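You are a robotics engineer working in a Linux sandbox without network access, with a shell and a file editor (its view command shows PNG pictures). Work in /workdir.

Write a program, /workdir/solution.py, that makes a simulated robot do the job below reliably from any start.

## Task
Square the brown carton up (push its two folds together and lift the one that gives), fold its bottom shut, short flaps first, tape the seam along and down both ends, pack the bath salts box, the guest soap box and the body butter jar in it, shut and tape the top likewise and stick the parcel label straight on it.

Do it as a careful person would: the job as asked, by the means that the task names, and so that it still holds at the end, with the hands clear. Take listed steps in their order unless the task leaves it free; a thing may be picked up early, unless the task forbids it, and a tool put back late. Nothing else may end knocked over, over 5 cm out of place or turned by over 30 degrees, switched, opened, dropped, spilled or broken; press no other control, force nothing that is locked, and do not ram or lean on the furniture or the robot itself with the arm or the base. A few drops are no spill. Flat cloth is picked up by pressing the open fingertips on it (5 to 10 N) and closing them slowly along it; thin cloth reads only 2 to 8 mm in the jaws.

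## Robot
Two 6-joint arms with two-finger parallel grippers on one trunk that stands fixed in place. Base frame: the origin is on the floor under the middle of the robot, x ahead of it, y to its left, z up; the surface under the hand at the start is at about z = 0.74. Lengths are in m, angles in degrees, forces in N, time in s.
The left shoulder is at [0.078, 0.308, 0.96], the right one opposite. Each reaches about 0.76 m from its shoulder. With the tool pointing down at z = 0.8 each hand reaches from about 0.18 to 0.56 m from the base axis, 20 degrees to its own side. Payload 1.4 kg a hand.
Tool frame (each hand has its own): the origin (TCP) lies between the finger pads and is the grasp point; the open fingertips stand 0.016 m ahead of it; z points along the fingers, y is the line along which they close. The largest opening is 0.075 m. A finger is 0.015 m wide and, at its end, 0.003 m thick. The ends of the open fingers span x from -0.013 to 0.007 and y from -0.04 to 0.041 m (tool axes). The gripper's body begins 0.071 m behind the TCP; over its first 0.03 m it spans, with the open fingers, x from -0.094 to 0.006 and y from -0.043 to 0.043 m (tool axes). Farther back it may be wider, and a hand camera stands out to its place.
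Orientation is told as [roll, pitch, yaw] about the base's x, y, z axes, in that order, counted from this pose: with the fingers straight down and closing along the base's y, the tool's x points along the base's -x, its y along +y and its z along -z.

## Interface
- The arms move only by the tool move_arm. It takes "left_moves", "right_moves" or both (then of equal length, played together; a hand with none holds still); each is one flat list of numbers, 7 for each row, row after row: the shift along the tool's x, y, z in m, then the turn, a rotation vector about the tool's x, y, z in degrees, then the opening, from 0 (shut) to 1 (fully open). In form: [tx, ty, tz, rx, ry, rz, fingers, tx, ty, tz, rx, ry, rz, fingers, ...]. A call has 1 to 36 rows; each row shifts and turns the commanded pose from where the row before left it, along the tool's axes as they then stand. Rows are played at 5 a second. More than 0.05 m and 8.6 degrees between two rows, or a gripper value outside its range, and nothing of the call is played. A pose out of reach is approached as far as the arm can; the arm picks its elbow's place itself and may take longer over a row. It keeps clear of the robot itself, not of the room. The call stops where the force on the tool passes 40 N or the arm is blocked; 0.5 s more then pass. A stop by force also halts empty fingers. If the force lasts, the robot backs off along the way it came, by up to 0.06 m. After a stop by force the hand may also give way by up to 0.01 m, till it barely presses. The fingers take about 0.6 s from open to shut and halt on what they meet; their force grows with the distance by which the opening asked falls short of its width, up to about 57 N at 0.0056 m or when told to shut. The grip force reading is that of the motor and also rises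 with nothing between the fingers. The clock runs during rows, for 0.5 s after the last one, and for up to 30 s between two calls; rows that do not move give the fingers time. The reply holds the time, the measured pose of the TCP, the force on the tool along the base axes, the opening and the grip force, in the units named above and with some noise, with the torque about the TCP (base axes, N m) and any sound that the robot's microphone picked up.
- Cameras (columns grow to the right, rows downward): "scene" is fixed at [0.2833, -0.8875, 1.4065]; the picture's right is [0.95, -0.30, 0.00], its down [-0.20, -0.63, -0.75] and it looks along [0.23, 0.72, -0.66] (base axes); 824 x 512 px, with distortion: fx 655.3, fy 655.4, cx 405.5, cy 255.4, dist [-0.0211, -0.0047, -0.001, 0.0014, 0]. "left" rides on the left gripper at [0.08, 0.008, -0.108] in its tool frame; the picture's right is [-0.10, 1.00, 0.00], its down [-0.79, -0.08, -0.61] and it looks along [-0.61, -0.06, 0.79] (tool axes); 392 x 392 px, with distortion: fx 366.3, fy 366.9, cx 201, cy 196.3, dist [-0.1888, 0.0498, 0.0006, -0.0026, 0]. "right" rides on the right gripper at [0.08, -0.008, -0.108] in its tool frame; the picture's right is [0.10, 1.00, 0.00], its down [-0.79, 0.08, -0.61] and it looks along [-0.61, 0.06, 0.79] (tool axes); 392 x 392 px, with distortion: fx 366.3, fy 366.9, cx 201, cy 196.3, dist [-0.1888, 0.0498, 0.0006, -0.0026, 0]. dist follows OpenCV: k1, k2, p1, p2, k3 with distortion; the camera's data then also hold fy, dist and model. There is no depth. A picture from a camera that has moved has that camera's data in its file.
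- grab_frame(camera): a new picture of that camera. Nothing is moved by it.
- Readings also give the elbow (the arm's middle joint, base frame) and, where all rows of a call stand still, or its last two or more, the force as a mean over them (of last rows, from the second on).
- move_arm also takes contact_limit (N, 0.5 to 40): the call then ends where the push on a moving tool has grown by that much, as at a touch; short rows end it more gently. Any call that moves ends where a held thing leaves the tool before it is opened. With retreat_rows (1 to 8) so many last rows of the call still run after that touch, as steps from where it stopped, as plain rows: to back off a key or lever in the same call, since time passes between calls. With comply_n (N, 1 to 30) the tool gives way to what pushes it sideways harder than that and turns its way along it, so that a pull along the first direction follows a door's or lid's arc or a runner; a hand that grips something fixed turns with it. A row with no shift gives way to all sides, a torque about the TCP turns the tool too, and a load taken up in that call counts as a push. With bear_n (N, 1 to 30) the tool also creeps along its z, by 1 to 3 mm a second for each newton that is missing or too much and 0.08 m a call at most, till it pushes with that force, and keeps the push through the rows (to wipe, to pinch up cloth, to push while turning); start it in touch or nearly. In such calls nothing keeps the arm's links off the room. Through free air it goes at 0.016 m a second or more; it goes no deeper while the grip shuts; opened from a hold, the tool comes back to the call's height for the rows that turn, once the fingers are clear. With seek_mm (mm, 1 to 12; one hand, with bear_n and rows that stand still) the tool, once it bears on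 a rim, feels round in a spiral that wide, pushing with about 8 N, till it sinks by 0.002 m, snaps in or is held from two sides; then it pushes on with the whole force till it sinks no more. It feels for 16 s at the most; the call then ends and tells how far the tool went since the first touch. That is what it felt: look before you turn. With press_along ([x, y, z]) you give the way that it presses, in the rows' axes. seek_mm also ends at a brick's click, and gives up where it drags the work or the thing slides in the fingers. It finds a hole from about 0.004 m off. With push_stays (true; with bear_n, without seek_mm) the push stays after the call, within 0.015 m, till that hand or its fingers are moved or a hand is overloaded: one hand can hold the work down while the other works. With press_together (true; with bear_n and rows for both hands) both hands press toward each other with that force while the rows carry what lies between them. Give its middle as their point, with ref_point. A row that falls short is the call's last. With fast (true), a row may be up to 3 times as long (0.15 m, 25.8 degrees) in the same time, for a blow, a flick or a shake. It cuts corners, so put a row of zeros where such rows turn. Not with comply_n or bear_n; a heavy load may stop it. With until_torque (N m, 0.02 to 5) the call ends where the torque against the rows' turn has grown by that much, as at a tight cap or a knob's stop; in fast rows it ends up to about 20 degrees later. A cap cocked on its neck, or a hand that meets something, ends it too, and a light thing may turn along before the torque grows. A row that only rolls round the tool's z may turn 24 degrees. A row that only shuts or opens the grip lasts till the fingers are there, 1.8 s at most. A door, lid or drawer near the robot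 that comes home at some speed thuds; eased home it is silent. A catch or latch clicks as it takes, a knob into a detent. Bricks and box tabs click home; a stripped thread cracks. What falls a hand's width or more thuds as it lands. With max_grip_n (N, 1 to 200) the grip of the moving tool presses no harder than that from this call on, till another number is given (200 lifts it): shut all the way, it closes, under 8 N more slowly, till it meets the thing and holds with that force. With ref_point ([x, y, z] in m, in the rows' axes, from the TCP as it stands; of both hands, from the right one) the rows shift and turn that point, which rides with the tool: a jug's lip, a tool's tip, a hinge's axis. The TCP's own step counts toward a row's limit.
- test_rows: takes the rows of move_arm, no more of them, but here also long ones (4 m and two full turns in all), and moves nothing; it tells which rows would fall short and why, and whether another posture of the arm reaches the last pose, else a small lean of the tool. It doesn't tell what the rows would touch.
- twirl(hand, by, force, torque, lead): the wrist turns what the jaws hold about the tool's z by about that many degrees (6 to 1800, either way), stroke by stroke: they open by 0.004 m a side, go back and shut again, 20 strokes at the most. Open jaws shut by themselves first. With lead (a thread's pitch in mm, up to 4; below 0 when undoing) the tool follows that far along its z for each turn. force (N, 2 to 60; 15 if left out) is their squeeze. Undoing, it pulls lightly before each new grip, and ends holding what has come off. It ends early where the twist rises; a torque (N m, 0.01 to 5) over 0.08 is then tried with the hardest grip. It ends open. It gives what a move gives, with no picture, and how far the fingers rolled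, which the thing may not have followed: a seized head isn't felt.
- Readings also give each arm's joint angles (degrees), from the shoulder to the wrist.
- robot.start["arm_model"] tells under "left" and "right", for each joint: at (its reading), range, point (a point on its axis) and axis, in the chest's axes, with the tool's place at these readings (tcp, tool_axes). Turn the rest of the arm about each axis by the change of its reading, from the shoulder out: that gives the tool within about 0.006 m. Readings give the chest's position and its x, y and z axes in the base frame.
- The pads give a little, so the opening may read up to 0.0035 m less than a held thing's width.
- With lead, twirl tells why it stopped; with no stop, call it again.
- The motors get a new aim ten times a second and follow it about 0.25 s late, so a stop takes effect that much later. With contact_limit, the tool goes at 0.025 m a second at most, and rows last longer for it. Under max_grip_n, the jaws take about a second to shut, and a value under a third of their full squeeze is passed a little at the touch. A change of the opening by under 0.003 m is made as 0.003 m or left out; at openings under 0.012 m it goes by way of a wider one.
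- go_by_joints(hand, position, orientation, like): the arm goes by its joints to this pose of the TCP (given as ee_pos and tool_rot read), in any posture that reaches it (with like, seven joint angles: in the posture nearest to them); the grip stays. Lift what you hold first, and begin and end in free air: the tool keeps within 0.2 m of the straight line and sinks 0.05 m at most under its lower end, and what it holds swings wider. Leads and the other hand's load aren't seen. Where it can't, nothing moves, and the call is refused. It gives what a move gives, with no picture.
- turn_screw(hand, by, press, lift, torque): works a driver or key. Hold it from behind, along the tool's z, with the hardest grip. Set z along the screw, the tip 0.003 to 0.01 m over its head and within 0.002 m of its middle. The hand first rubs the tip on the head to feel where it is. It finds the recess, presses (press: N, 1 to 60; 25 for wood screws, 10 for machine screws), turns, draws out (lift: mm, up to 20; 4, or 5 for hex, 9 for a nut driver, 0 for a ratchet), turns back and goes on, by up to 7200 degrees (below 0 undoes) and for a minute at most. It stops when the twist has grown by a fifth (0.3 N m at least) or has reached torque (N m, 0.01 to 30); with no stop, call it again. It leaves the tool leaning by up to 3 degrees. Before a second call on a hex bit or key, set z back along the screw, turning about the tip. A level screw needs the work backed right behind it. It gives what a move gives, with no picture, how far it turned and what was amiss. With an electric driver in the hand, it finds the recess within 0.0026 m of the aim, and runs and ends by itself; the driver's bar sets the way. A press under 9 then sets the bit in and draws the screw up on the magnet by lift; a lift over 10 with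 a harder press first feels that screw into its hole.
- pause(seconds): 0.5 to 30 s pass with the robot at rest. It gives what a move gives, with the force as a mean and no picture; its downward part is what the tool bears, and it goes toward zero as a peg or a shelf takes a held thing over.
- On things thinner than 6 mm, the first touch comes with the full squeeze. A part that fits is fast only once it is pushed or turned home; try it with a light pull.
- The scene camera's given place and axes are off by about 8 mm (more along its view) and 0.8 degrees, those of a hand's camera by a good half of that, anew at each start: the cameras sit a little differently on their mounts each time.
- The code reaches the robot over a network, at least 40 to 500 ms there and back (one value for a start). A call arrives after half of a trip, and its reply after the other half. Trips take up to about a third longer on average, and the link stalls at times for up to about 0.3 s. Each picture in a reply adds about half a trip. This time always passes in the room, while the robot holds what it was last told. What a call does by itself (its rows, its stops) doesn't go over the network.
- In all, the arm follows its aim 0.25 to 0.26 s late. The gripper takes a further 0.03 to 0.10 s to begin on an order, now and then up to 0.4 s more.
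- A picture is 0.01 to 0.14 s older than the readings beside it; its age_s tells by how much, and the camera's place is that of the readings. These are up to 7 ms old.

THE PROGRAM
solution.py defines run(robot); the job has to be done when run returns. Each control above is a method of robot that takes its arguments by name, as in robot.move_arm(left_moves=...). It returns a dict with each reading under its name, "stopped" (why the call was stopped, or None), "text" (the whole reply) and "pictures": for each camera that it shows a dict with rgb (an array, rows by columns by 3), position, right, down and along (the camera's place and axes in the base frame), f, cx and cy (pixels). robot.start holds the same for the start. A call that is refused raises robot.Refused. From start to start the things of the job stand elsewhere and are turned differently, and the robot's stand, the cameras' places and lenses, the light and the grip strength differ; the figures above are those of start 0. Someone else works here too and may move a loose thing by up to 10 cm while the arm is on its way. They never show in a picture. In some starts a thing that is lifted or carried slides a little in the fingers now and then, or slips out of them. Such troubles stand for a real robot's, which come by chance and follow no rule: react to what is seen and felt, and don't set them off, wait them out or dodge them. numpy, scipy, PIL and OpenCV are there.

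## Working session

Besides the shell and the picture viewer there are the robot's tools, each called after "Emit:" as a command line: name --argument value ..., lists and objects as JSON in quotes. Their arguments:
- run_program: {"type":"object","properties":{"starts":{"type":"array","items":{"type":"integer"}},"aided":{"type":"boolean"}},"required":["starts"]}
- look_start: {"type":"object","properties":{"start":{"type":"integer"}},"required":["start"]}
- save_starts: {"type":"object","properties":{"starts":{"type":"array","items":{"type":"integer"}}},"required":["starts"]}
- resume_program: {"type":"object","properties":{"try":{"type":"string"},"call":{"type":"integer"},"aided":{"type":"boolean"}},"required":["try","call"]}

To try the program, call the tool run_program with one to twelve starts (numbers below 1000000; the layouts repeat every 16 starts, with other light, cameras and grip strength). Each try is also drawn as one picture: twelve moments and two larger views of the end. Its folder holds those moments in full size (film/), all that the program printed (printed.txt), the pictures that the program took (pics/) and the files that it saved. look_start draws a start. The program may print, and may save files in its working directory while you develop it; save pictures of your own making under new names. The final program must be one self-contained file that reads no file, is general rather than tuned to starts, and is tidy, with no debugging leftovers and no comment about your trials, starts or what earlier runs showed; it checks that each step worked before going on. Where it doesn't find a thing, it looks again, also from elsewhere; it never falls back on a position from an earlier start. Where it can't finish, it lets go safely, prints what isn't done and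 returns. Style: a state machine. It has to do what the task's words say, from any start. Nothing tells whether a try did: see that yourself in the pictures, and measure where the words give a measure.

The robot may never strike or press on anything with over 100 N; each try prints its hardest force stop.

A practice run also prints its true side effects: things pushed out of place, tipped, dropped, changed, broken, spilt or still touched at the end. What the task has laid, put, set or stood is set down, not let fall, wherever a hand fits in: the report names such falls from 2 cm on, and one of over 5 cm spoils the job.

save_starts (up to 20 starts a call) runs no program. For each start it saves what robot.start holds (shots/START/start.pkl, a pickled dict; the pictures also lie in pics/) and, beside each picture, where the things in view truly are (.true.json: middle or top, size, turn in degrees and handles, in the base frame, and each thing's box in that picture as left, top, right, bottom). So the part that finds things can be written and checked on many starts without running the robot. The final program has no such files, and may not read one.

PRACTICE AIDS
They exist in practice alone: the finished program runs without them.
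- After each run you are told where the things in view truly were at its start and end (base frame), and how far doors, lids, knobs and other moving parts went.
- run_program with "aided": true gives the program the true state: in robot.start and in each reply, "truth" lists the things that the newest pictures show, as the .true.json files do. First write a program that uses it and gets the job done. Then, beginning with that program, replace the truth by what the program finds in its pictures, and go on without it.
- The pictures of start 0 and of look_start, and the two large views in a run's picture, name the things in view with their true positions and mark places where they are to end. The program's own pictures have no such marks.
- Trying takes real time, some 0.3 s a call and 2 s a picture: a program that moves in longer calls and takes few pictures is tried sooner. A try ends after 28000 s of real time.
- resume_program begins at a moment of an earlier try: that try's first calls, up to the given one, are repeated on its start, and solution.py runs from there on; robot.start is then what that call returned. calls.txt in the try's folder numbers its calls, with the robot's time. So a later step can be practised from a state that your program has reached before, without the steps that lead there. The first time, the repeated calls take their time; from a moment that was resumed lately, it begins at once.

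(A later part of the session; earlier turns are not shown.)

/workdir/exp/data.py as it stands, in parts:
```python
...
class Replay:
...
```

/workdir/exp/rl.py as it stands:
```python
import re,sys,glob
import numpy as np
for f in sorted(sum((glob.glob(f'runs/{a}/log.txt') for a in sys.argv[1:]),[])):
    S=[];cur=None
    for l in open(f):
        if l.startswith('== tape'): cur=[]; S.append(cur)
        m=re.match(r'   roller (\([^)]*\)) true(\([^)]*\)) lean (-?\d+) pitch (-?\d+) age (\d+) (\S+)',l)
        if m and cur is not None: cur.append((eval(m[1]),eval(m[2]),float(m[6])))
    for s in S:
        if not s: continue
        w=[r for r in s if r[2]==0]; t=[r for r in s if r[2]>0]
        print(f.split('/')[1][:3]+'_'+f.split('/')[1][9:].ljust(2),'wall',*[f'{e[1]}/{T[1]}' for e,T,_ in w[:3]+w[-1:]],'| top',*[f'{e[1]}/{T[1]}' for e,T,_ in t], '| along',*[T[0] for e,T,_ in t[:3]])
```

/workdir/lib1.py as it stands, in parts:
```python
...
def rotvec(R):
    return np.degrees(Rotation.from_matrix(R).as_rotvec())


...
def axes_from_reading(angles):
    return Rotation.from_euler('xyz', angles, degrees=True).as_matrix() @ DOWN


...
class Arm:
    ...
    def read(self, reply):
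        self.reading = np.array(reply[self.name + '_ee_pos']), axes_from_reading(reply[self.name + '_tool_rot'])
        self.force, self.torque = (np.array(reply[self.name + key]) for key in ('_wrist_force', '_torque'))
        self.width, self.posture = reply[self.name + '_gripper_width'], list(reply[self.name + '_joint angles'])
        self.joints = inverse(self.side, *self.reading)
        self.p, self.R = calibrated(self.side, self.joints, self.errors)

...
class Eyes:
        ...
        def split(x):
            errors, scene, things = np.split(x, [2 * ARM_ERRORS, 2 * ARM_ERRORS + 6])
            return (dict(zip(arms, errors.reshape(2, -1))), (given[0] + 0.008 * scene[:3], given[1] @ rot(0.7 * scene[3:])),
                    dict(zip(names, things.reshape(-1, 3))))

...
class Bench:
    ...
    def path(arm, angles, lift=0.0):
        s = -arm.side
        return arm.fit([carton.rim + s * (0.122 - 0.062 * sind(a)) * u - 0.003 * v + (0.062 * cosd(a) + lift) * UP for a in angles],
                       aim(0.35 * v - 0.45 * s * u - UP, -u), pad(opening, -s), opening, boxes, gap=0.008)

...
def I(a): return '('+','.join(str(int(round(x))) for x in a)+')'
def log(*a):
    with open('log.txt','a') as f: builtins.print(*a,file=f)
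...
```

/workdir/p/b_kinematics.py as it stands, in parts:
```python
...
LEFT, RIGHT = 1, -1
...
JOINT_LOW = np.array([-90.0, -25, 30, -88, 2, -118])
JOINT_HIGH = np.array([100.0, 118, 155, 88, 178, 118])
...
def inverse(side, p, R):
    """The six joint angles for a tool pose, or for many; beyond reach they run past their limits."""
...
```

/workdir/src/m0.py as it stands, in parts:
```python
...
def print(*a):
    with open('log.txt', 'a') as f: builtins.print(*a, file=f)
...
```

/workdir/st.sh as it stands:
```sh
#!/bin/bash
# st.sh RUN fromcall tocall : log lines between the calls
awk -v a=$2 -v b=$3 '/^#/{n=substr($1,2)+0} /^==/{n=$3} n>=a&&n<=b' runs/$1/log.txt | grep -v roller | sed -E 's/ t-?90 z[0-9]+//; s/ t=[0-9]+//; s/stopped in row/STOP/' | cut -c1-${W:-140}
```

```bash
cd /workdir && python3 exp/rl.py "118*" | cut -c1-200 | head -50; ./st.sh 118_start22 449 569 | grep -v "^#" | cut -c1-150 | head -70
```

```text
118_16 wall -2/-5 1/-3 0/-5 -9/-12 | top 1/-3 4/-1 3/-2 -2/-7 -3/-7 -2/-4 -1/-5 | along 106 106 101
118_16 wall -3/-5 2/-4 1/-4 -8/-15 | top 1/-6 4/-2 4/0 -1/-6 -3/-8 -2/-8 -1/-6 | along 107 105 100
118_16 wall -1/-2 2/-1 0/-4 -10/-12 | top 0/-3 5/1 4/1 -3/-6 -6/-8 -3/-6 -2/-4 | along 105 108 104
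118_16 wall -2/-5 0/-5 1/-2 -4/-7 | top 0/-5 6/1 4/-2 -3/-8 -7/-10 -3/-6 0/-5 | along 103 107 103
118_17 wall -4/-6 1/1 1/0 -9/-11 | top 2/0 6/3 4/3 -1/-3 -5/-5 -2/-2 -3/-3 | along 106 108 103
118_17 wall -4/4 0/7 0/6 -9/-4 | top 1/4 5/10 5/10 -2/2 -2/2 -2/1 -1/5 | along 101 103 98
118_17 wall -4/-2 0/2 1/5 -10/-9 | top 1/3 5/7 4/5 -4/-2 -5/-3 -5/-1 -1/1 | along 107 111 105
118_17 wall -4/-1 1/2 1/1 -9/-9 | top 1/0 5/4 2/2 -5/-4 -7/-7 -4/-2 0/2 | along 109 112 106
118_18 wall -7/-3 3/7 2/6 -7/-5 | top 4/7 7/7 6/9 -2/1 -1/2 -1/2 -3/1 | along 104 103 100
118_18 wall -4/-6 2/-3 2/-2 -8/-15 | top 2/-4 4/-2 4/-3 0/-4 -3/-7 -1/-5 -1/-6 | along 101 100 97
118_18 wall -6/-1 3/6 2/7 -3/0 | top 7/7 7/9 6/8 -4/-1 -4/0 -4/0 -3/0 | along 110 109 105
118_18 wall -4/-3 3/4 3/5 -10/-9 | top 1/-2 7/6 7/6 -3/-4 -4/-4 -3/-3 -3/-2 | along 103 107 105
118_22 wall -4/0 4/5 3/5 -10/-7 | top -1/1 4/5 4/6 0/3 -1/2 0/3 -3/1 | along 101 101 95
118_22 wall -16/0 -12/5 -7/10 4/19 | top 21/37 15/31 | along 144 154
118_22 wall -18/-13 -9/-14 -4/-10 3/-2 | top 19/14 9/2 | along 137 148
118_22 wall -5/-3 2/3 2/3 -7/-7 | top 4/3 6/5 4/5 -1/-1 1/0 -1/1 -1/1 | along 103 102 95
118_22 wall -7/-4 3/6 3/6 -10/-8 | top -1/0 4/5 3/7 -1/3 -3/0 -1/2 -1/4 | along 102 106 100
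118_22 wall -3/-2 3/4 2/2 -9/-7 | top 0/2 6/6 6/6 -2/0 -5/-2 0/1 -4/-1 | along 104 108 104
118_25 wall -5/-4 1/0 1/0 -5/-8 | top 2/-1 6/2 6/2 -2/-6 -9/-15 -8/-13 0/-4 | along 103 111 109
118_25 wall -3/-11 0/-8 0/-10 -8/-17 | top -1/-13 5/-5 6/-4 -3/-15 -5/-16 -4/-16 -4/-16 | along 105 106 103
118_25 wall -9/62 -2/69 -1/69 0/67 | top 9/78 10/70 | along 122 135
118_26 wall -4/0 4/9 3/8 -10/-6 | top 3/6 2/7 -1/5 -2/3 -3/3 -2/4 1/7 | along 106 104 92
118_26 wall 0/-3 4/0 3/1 -9/-11 | top 2/-1 3/2 0/-1 -4/-4 -4/-5 -2/-2 0/0 | along 105 101 96
118_26 wall -4/-1 2/4 2/2 -9/-7 | top 5/8 3/5 1/4 -4/0 -2/2 -2/2 0/4 | along 108 104 97
118_26 wall -3/-4 3/4 3/1 -10/-12 | top 5/3 2/3 0/2 -5/-4 -4/-2 -1/2 0/1 | along 107 107 99
118_27 wall -4/-2 2/4 1/5 -10/-9 | top 7/8 7/9 3/5 -5/-2 -4/-2 -3/1 -1/1 | along 108 106 99
118_27 wall -3/-5 3/2 2/2 -10/-11 | top 6/5 7/6 4/2 -5/-5 -5/-4 -2/-2 -2/-2 | along 108 105 103
118_27 wall -4/1 2/6 2/8 -11/-6 | top 5/8 3/6 1/6 -4/0 -5/1 -6/1 -1/6 | along 107 106 100
118_27 wall -2/0 3/4 2/4 -10/-10 | top 0/2 5/6 4/3 -4/-2 -6/-3 -2/-2 -4/0 | along 103 106 100
118_29 wall -3/-9 1/-6 1/-7 -1/-7 | top -9/-15 4/-2 4/-1 -3/-8 -4/-9 -2/-7 -2/-6 | along 87 104 100
118_29 wall -3/12 1/14 2/15 -10/5 | top -1/15 4/19 4/19 -5/10 -4/13 -3/14 -3/13 | along 103 106 102
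118_29 wall -2/-7 2/-1 2/-3 -11/-14 | top -1/-5 2/-1 2/-1 -4/-6 -4/-5 -2/-6 -2/-3 | along 100 106 102
118_29 wall -2/-4 1/0 1/-2 -6/-7 | top -2/-3 2/1 1/0 -4/-5 -5/-5 -3/-3 0/-1 | along 100 102 96
118_30 wall -2/-1 3/2 1/2 -10/-12 | top -2/-4 2/-1 3/1 -3/-6 -3/-7 -1/-4 -2/-4 | along 102 101 97
118_30 wall -4/-5 2/1 1/1 -5/-6 | top 0/-3 3/0 3/1 0/-2 1/-3 -1/-3 -2/-5 | along 100 100 99
== tape 449
SEE gun 0 (-1,3,-1) [0.95 1.  ] miss(0,0,0) tilt0
CONFIRM gun (0,0,0) [0.88 0.91] miss(1,0,0) tilt0
gunwidth 0.0216
CONFIRM legs(453,-199,-93,90)(90,90,90,90) 119 24 0.75 miss(-1,-3,1,-1)(0,0,0,0)
HELD legs(458,-203,-93,91)(90,90,90,90) 119 0.69 miss(0,-5,0,0)(0,0,0,0)
== recover 497
== judge 507
CARTON legs(460,-159,-94,90)(90,90,90,90) 283 0.78 miss(1,-1,1,-1)(0,0,0,0)
TAPED 0.54 1.0 0.0
== tape 521
SEE gun 0 (7,0,0) [0.92 0.93] miss(1,0,0) tilt0
CONFIRM gun (-1,1,-1) [0.93 0.89] miss(0,0,-1) tilt0
gunwidth 0.0216
CONFIRM legs(459,-158,-94,89)(90,90,90,90) 98 53 0.71 miss(-1,0,1,-1)(0,0,0,0)
HELD legs(460,-158,-94,91)(61,69,31,73) 121 0.59 miss(1,-1,0,0)(-29,-21,-59,-17)
== recover 569
```

```bash
cd /workdir && cat st.sh; awk '/^== tape 449/,/^== judge 507/' runs/118_start22/log.txt | cut -c1-190; awk '/^== tape 521/,/^== recover 569/' runs/118_start22/log.txt | tail -24 | cut -c1-190
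```

```text
#!/bin/bash
# st.sh RUN fromcall tocall : log lines between the calls
awk -v a=$2 -v b=$3 '/^#/{n=substr($1,2)+0} /^==/{n=$3} n>=a&&n<=b' runs/$1/log.txt | grep -v roller | sed -E 's/ t-?90 z[0-9]+//; s/ t=[0-9]+//; s/stopped in row/STOP/' | cut -c1-${W:-140}
== tape 449 t=884
#450 R(344,-569,1001)e(1,2,0)f(1,0,-3)w75 legs(454,-196,-93,90)(90,90,90,90) t-90 z876 
SEE gun 0 (-1,3,-1) [0.95 1.  ] miss(0,0,0) tilt0
#454 L(367,375,1006)e(3,-6,-3)f(6,2,2)w75 legs(454,-196,-93,90)(90,90,90,90) t-90 z876 
#455 R(401,-624,803)e(1,2,2)f(0,0,2)w52 legs(454,-196,-93,90)(90,90,90,90) t-90 z876 
#457 R(399,-625,798)e(-1,2,-3)f(2,-2,-2)w52 legs(454,-196,-93,90)(90,90,90,90) t-90 z876 
CONFIRM gun (0,0,0) [0.88 0.91] miss(1,0,0) tilt0
#461 R(399,-624,753)e(-2,2,1)f(0,0,3)w52 legs(454,-196,-93,90)(90,90,90,90) t-90 z876 
#462 R(400,-626,753)e(0,0,2)f(0,-1,4)w22 legs(454,-196,-93,90)(90,90,90,90) t-90 z876 
gunwidth 0.0216
#463 R(402,-631,812)e(1,-4,1)f(2,-1,-7)w22 legs(454,-196,-93,90)(90,90,90,90) t-90 z876 
#464 R(456,-535,1046)e(0,-2,0)f(4,-6,-3)w22 legs(454,-196,-93,90)(90,90,90,90) t-90 z876 
#466 R(456,-533,1046)e(0,0,0)f(4,-6,-3)w22 legs(454,-196,-93,90)(90,90,90,90) t-90 z876 
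#467 L(453,-109,1001)e(-6,8,-35)f(3,-2,3)w75 legs(454,-196,-93,90)(90,90,90,90) t-90 z876 
#469 L(452,-113,1007)e(-7,5,-30)f(10,-6,4)w75 legs(454,-196,-93,90)(90,90,90,90) t-90 z876 
CONFIRM legs(453,-199,-93,90)(90,90,90,90) 119 24 0.75 miss(-1,-3,1,-1)(0,0,0,0)
#473 L(453,-115,984)e(-6,3,-23)f(-2,1,0)w75 legs(454,-196,-93,90)(90,90,90,90) t-90 z876 
#475 L(449,-111,972)e(-9,7,-34)f(-1,2,1)w75 legs(454,-196,-93,90)(90,90,90,90) t-90 z876 
#476 L(448,-110,964)e(-11,7,-35)f(-9,6,-4)w75 legs(454,-196,-93,90)(90,90,90,90) t-90 z876 
#477 L(444,-108,954)e(-14,10,-38)f(-7,5,-3)w75 legs(454,-196,-93,90)(90,90,90,90) t-90 z876 
#478 L(445,-107,950)e(-14,10,-35)f(-6,4,-1)w75 legs(454,-196,-93,90)(90,90,90,90) t-90 z876 
#479 L(445,-109,942)e(-13,9,-34)f(-3,1,0)w75 legs(454,-196,-93,90)(90,90,90,90) t-90 z876 
#480 L(443,-107,934)e(-15,9,-30)f(-8,6,1)w74 legs(454,-196,-93,90)(90,90,90,90) t-90 z876 
#481 L(444,-108,931)e(-13,7,-21)f(-8,8,8)w74 legs(455,-196,-93,90)(90,90,90,90) t-90 z876 
#482 L(451,-109,936)e(-4,0,4)f(-6,5,-2)w75 legs(456,-197,-93,91)(90,90,90,90) t-90 z876 
#483 L(463,-115,947)e(10,-12,36)f(10,-8,2)w75 legs(456,-197,-93,91)(90,90,90,90) t-90 z876 
#484 L(463,-110,938)e(15,-17,42)f(-10,7,-2)w75 legs(456,-197,-93,91)(90,90,90,90) t-90 z876 
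HELD legs(458,-203,-93,91)(90,90,90,90) 119 0.69 miss(0,-5,0,0)(0,0,0,0)
#488 R(457,-503,974)e(-1,2,0)f(4,-6,-5)w22 legs(458,-198,-93,90)(90,90,90,90) t-90 z876 
#490 R(457,-504,973)e(0,0,-1)f(3,-6,-5)w22 legs(458,-198,-93,90)(90,90,90,90) t-90 z876 
#491 R(452,-471,971)e(2,-5,-1)f(3,-5,-6)w22 legs(458,-173,-94,90)(90,90,90,90) t-90 z876 
   roller (109,-16,-45) true(136,0,-50) lean 50 pitch 3 age 0 0.0
#492 R(460,-454,1002)e(0,0,2)f(0,0,-9)w22 legs(459,-158,-94,90)(90,90,90,90) t-90 z876 
   roller (93,-12,-17) true(135,5,-22) lean 50 pitch 3 age 0 0.0
#493 R(466,-454,1021)e(0,1,1)f(1,-1,-9)w22 legs(459,-158,-94,90)(90,90,90,90) t-90 z876 
   roller (93,-7,1) true(135,10,-4) lean 49 pitch 3 age 0 0.0
#494 R(472,-454,1039)e(1,1,3)f(0,0,-8)w22 legs(459,-158,-94,90)(90,90,90,90) t-90 z876 
   roller (97,4,12) true(140,19,7) lean 47 pitch 4 age 0 0.0
#495 R(479,-439,1066)e(1,0,4)f(1,0,-8)w22 legs(459,-158,-94,90)(90,90,90,90) t-90 z876 
   roller (100,21,13) true(144,37,9) lean 37 pitch 7 age 0 2
#496 R(477,-429,1067)e(2,0,4)f(0,-1,-9)w22 legs(459,-158,-94,90)(90,90,90,90) t-90 z876 
   roller (108,15,-3) true(154,31,-10) lean 29 pitch 5 age 0 7
PRINT tape: the roller has slipped off the edge
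== recover 497 t=961
#498 L(464,-111,937)e(1,-1,0)f(3,-2,2)w75 legs(459,-158,-94,90)(90,90,90,90) t-90 z876 
#499 L(459,-78,1038)e(-4,5,-36)f(7,-6,4)w75 legs(459,-158,-94,90)(90,90,90,90) t-90 z876 
#500 R(476,-434,1068)e(0,-3,2)f(-2,3,-8)w22 legs(459,-158,-94,90)(90,90,90,90) t-90 z876 
#501 R(478,-437,1177)e(2,-3,8)f(-4,4,-8)w22 legs(459,-158,-94,90)(90,90,90,90) t-90 z876 
#502 L(368,381,1009)e(4,0,0)f(5,2,2)w75 legs(459,-158,-94,90)(90,90,90,90) t-90 z876 
#503 R(406,-628,817)e(5,-2,6)f(0,3,-3)w22 legs(459,-158,-94,90)(90,90,90,90) t-90 z876 
#505 R(402,-629,813)e(1,-2,2)f(-1,1,0)w22 legs(459,-158,-94,90)(90,90,90,90) t-90 z876 
#506 R(408,-626,762)e(7,1,8)f(-1,0,1)w22 legs(459,-158,-94,90)(90,90,90,90) t-90 z876 
#507 R(380,-634,833)e(-2,-3,-10)f(1,-1,-3)w52 legs(459,-158,-94,90)(90,90,90,90) t-90 z876 
== judge 507 t=987
#550 L(448,-68,948)e(-16,10,-37)f(0,-1,1)w75 legs(459,-158,-94,90)(90,90,90,90) t-90 z876 
#551 L(453,-71,944)e(-12,7,-33)f(8,-4,0)w75 legs(459,-158,-94,90)(90,90,90,90) t-90 z876 
#552 L(465,-81,974)e(0,-3,9)f(-5,3,-1)w75 legs(459,-158,-94,90)(90,90,90,90) t-90 z876 
#553 L(477,-87,988)e(12,-10,35)f(0,0,-3)w75 legs(459,-158,-94,90)(90,90,90,90) t-90 z876 
#554 L(477,-83,970)e(15,-12,37)f(8,-5,3)w75 legs(459,-158,-94,90)(90,90,90,90) t-90 z876 
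#555 L(476,-78,950)e(17,-13,38)f(-5,2,-2)w75 legs(459,-158,-94,90)(90,90,90,90) t-90 z876 
#556 L(474,-69,935)e(19,-14,36)f(6,-4,2)w75 legs(459,-158,-94,90)(90,90,90,90) t-90 z876 
HELD legs(460,-158,-94,91)(61,69,31,73) 121 0.59 miss(1,-1,0,0)(-29,-21,-59,-17)
#560 R(455,-461,974)e(-2,4,0)f(4,-5,-5)w22 legs(459,-158,-94,90)(90,90,90,90) t-90 z876 
#562 R(457,-464,974)e(0,1,1)f(4,-4,-5)w22 legs(459,-158,-94,90)(90,90,90,90) t-90 z876 
#563 R(452,-433,971)e(1,-6,0)f(2,-3,-7)w22 legs(459,-137,-94,90)(90,90,90,90) t-90 z876 
   roller (111,-18,-46) true(135,-13,-50) lean 50 pitch -2 age 0 0.0
#564 R(462,-418,1001)e(1,-3,2)f(0,0,-9)w22 legs(469,-125,-89,90)(90,90,90,90) t-90 z878 
   roller (100,-9,-23) true(137,-14,-27) lean 48 pitch -2 age 0 0.0
#565 R(467,-419,1020)e(1,-3,1)f(0,-1,-9)w22 legs(470,-127,-89,90)(90,90,90,90) t-90 z877 
   roller (100,-4,-4) true(136,-10,-9) lean 48 pitch -2 age 0 0.0
#566 R(472,-418,1038)e(3,0,2)f(1,0,-9)w22 legs(470,-127,-89,90)(90,90,90,90) t-90 z876 
   roller (100,3,10) true(136,-2,6) lean 47 pitch -1 age 0 0.0
#567 R(478,-399,1067)e(2,0,6)f(0,0,-8)w22 legs(470,-127,-89,90)(90,90,90,90) t-90 z876 
   roller (99,19,14) true(137,14,8) lean 37 pitch 2 age 0 2
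#568 R(474,-391,1064)e(2,-2,5)f(-2,0,-9)w22 legs(470,-127,-89,90)(90,90,90,90) t-90 z876 
   roller (110,9,-6) true(148,2,-13) lean 29 pitch -1 age 0 7
PRINT tape: the roller has slipped off the edge
== recover 569 t=1097
```

```bash
cd /workdir && cat > /tmp/q.py <<'E'
import sys; sys.path.insert(0,'/workdir/exp')
from data import *
R=Replay('/workdir/runs/118_start22')
for o in R.obs:
    if 'left_ee_pos' in o and (425<=o['n']<=484 or o['n'] in (499,502)) and ('left_moves' in o['kw'] or o['call']=='go_by_joints'):
        c=o['cmd']['left'][0]; rd=np.array(o['left_ee_pos']); Rr=axes_from_reading(o['left_tool_rot'])
        print(o['n'],o['call'][:4],I((rd-c[0])*1000),I(rotvec(c[1].T@Rr)),I(o['left_joint angles']),I(inverse(LEFT,*c)),I(inverse(LEFT,*o['cmd']['left'][1][:2])),o['stopped'],[l[:100] for l in o['text'].split('\n') if not l.startswith(('time','left_','right_','chest','left joints','right joints','stops so far'))])
E
python3 -W ignore /tmp/q.py; sed -n 1,75p p/b_kinematics.py
```

```text
426 move (0,4,-3) (0,1,1) (61,12,0,106,14,103,11) (61,12,106,13,103,12) (61,11,106,12,104,12) None []
431 move (3,3,-2) (-1,1,0) (60,18,0,113,1,103,11) (60,17,113,0,103,12) (60,17,114,-1,104,11) None []
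433 move (3,1,-4) (-1,1,0) (60,17,0,114,0,103,11) (60,16,115,-1,102,11) (60,17,114,-1,104,11) None []
434 move (3,1,1) (-1,0,-1) (33,38,0,79,16,64,-23) (33,39,79,17,63,-24) (33,38,81,16,63,-24) None []
435 move (1,-1,-5) (-1,0,0) (30,33,0,73,30,62,-26) (30,33,72,31,61,-26) (30,32,74,30,61,-26) None []
438 move (1,0,-1) (0,-1,1) (19,46,0,47,68,18,110) (19,46,47,68,18,112) (18,49,42,73,17,108) None []
454 move (3,-6,-3) (1,0,-2) (-15,9,0,84,76,89,2) (-15,9,84,76,90,0) (-15,8,85,75,90,0) None []
467 move (1,3,-4) (0,1,-1) (39,51,0,29,66,56,-40) (39,51,30,65,56,-40) (38,46,34,59,55,-40) None []
469 move (1,3,-7) (0,1,-1) (39,51,0,30,65,56,-40) (39,50,30,65,55,-41) (38,46,34,59,55,-40) None []
473 move (3,0,0) (-1,0,0) (39,53,0,31,65,56,-42) (39,53,30,66,55,-42) (38,49,34,60,55,-42) None []
475 move (4,-1,1) (-1,0,0) (39,54,0,30,67,56,-42) (39,54,30,68,55,-42) (38,49,34,60,55,-42) None []
476 move (3,-1,0) (-1,0,0) (39,55,0,29,68,56,-42) (39,55,30,68,55,-43) (38,50,34,61,55,-42) None []
477 move (0,2,-3) (0,0,-1) (39,55,0,32,67,55,-43) (39,55,30,68,55,-43) (38,51,34,61,55,-43) None []
478 move (1,1,0) (-1,0,0) (39,55,0,32,67,55,-43) (39,56,30,68,55,-44) (38,51,34,61,55,-43) None []
479 move (2,0,1) (-1,0,0) (39,57,0,30,68,55,-44) (39,57,30,68,55,-44) (38,52,34,61,55,-44) None []
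480 move (1,0,4) (0,-1,0) (39,57,0,31,68,55,-44) (39,58,30,69,55,-45) (38,53,34,62,55,-44) None []
481 move (3,-2,12) (-1,-2,1) (39,57,0,32,67,55,-44) (39,59,30,69,55,-45) (38,55,34,62,55,-45) None []
482 move (-2,2,-1) (1,0,-1) (39,57,0,30,67,56,-45) (39,58,30,66,56,-45) (38,54,39,60,56,-45) None []
483 move (-3,2,-5) (1,0,-1) (39,57,0,30,64,57,-45) (39,56,30,63,58,-45) (38,53,44,58,58,-45) None []
484 move (0,-3,2) (0,-1,0) (39,56,0,32,63,59,-45) (39,56,32,64,59,-45) (38,54,46,59,59,-45) None []
499 move (1,1,-5) (0,1,0) (36,46,0,29,70,58,-42) (36,46,30,69,57,-42) (36,41,34,63,57,-41) None []
502 move (4,0,0) (0,0,1) (-15,9,0,83,76,89,-1) (-15,9,84,76,90,0) (-15,8,85,75,90,0) None []
# ---------------------------------------------------------------- the arms' shape and reach

LEFT, RIGHT = 1, -1
UPPER_ARM, FOREARM, FOREARM_BEND, WRIST = 0.264, 0.2522, 13.76, 0.074
TCP_FROM_WRIST = np.array([0.044, 0.0, 0.1663])
JOINT_LOW = np.array([-90.0, -25, 30, -88, 2, -118])
JOINT_HIGH = np.array([100.0, 118, 155, 88, 178, 118])
JOINT_WEIGHTS = np.array([2, 2, 1.5, 1, 1, 0.6])
JOINT_STIFFNESS = np.array([300, 350, 250, 15, 14.5, 15])
TIP = np.array([0.0, 0.0, 0.016])
PLATFORM, MAST = Box([0, 0, 0.8], 0, [0.175, 0.44, 0.09]), Box([-0.09, 0, 1.3], 0, [0.14, 0.13, 0.5])
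FINGER = np.array([(0.006, 0.0205, -0.045), (0.006, 0.0068, -0.0127), (0.005, 0.0025, 0.016), (0.004, 0, 0.016),
                   (-0.009, 0, 0.014), (-0.042, 0, -0.035)])
FOREARM_BALLS = 6
ARM_ERRORS = 27


def arm_base(side):
    return np.array([0.06, 0.3 * side, 0.96])


def inverse(side, p, R):
    """The six joint angles for a tool pose, or for many; beyond reach they run past their limits."""
    w, x, z = (p - R @ TCP_FROM_WRIST - arm_base(side)).T, R[..., 0].T, R[..., 2].T
    azimuth = np.arctan2(w[1], w[0])
    c, s = np.cos(azimuth), np.sin(azimuth)
    pitch, swing = np.arctan2(c * z[0] + s * z[1], z[2]) % math.tau, np.arcsin(np.clip(c * z[1] - s * z[0], -1, 1))
    r, h = np.hypot(w[0], w[1]) - 0.02 - WRIST * np.sin(pitch), w[2] - WRIST * np.cos(pitch)
    stretch = (r * r + h * h - UPPER_ARM ** 2 - FOREARM ** 2) / (2 * UPPER_ARM * FOREARM)
    bend = np.arccos(np.clip(stretch, -1, 0.995))
    shoulder = np.arctan2(r, h) - np.arctan2(FOREARM * np.sin(bend), UPPER_ARM + FOREARM * np.cos(bend))
    out, lateral = c * x[0] + s * x[1], c * x[1] - s * x[0]
    roll = np.arctan2(np.cos(swing) * lateral - np.sin(swing) * (out * np.sin(pitch) + x[2] * np.cos(pitch)),
                      out * np.cos(pitch) - x[2] * np.sin(pitch))
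    joints = [-side * azimuth, shoulder, bend - 3.5 * np.maximum(stretch - 0.995, 0), pitch - bend - shoulder,
              side * swing, -side * roll]
    return np.degrees(joints).T + [0, 0, FOREARM_BEND, -FOREARM_BEND, 90, 0]


def forward(side, joints):
    """Tool places, tool axes, and elbow, wrist pitch, wrist yaw and wrist motor places for rows of joint angles."""
    q = np.radians(np.atleast_2d(joints)).T[..., None]
    azimuth, pitch, swing, roll = -side * q[0], q[1] + q[2] + q[3], side * (q[4] - math.pi / 2), -side * q[5]
    out = np.hstack([np.cos(azimuth), np.sin(azimuth), 0 * azimuth])
    lateral = np.hstack([-np.sin(azimuth), np.cos(azimuth), 0 * azimuth])

    def link(a):
        return out * np.sin(a) + UP * np.cos(a)

    elbow = arm_base(side) + 0.02 * out + UPPER_ARM * link(q[1])
    wrist = elbow + FOREARM * link(q[1] + q[2] - math.radians(FOREARM_BEND))
    along, behind = link(pitch), link(pitch + math.pi / 2)
    z = np.cos(swing) * along + np.sin(swing) * lateral
    y0 = np.cos(swing) * lateral - np.sin(swing) * along
    R = np.stack([np.cos(roll) * behind + np.sin(roll) * y0, np.cos(roll) * y0 - np.sin(roll) * behind, z], -1)
    yaw_axis = wrist + WRIST * along
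    return yaw_axis + R @ TCP_FROM_WRIST, R, (elbow, wrist, yaw_axis, yaw_axis - 0.058 * behind)


def bending(side, joints):
    """How the joints may stand off their readings: one row of angles for each unknown of the calibration."""
    p, R, (_, wrist, yaw_axis, motor) = forward(side, joints)
    hand = p[0] + R[0] @ [-0.035, 0, -0.11]
    out = heading(-side * joints[0])
    levers = [0, (wrist[0] - arm_base(side)) @ out / 0.3, 0, (hand - wrist[0]) @ out / 0.12,
              side * unit(yaw_axis[0] - motor[0]) @ cross(hand - yaw_axis[0], UP) / 0.08, 0]
    angles = np.radians(joints - (JOINT_LOW + JOINT_HIGH) / 2)
    return np.vstack([2 * np.eye(6), 0.6 * np.diag(np.sin(angles)), 0.6 * np.diag(np.cos(angles)),
                      0.6 * np.diag(levers)[[1, 3, 4]]])


def calibrated(side, joints, errors):
    """The tool's true pose at these joint readings; the last six errors shift and turn the tool itself."""
    p, R, _ = forward(side, joints + errors[:-6] @ bending(side, joints))
    return p[0] + R[0] @ (0.005 * errors[-6:-3]), R[0] @ rot(0.4 * errors[-3:])
```

```bash
cd /workdir && cat > /tmp/q.py <<'E'
import sys; sys.path.insert(0,'/workdir/exp')
from data import *
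import re
for d in sorted(glob.glob('/workdir/runs/118_*')):
    R=Replay(d); st=[(int(m[2]),m[1]) for m in re.finditer(r'^== (\w+) (\d+)',open(d+'/log.txt').read(),re.M)]; out=collections.Counter()
    for o in R.obs:
        if o['call']=='move_arm' and 'cmd' in o:
            for a,s in (('left',LEFT),('right',RIGHT)):
                if a+'_moves' in o['kw']:
                    j=inverse(s,*o['cmd'][a][0]); k=np.nonzero((j<JOINT_LOW+.3)|(j>JOINT_HIGH-.3))[0]
                    for i in k: out[[f'{n}{c}' for c,n in st if c<o['n']][-1]+a[0].upper()+str(i)]+=1
    print(d[-7:],dict(out))
E
python3 -W ignore /tmp/q.py; grep -n "escaped" runs/118_*/log.txt | cut -c1-60; grep -n "def slack" -A4 p/b_kinematics.py
```

```text
start16 {'spin315R2': 1, 'spin336R2': 2, 'turn_over431L2': 1, 'spin770R2': 2, 'spin790R2': 2}
start17 {'tape279L2': 2, 'turn_over464L2': 10, 'shift611L2': 3, 'short_flaps635L2': 4, 'tape732L2': 2}
start18 {}
start22 {'tape271L2': 7, 'recover310L2': 1, 'tape326L2': 2, 'spin401R2': 2, 'spin401L2': 2, 'tape449L2': 12, 'recover497L2': 1, 'tape521L2': 10, 'recover569L2': 1, 'tape591L2': 3}
start25 {'tape246L2': 12, 'tape399L2': 2}
start26 {'short_flaps134L2': 1, 'spin375R2': 1, 'turn_over490L2': 2, 'spin896R2': 2}
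start27 {'far_flap153R2': 2, 'tape248L2': 2, 'tape363L2': 12, 'shift568R3': 1}
start28 {'short_flaps149L2': 2}
start29 {'square85R2': 9, 'square113R2': 9, 'square141R2': 10, 'far_flap216L2': 3, 'spin382R2': 4, 'spin402R2': 4, 'turn_over498R3': 6, 'shift644R3': 4, 'spin866R2': 4, 'spin886R2': 4, 'tape913L2': 7, 'return_gun982R2': 2}
start30 {'tape272L2': 13, 'spin348R2': 4, 'turn_over471R3': 4}
runs/118_start18/log.txt:203:PRINT tape: a long flap has esc
runs/118_start22/log.txt:218:PRINT tape: a long flap has esc
runs/118_start26/log.txt:204:PRINT tape: a long flap has esc
85:def slack(joints):
86-    return np.minimum(joints - JOINT_LOW, JOINT_HIGH - joints)
87-
88-
89-def hand_balls(opening, tips=True):
```

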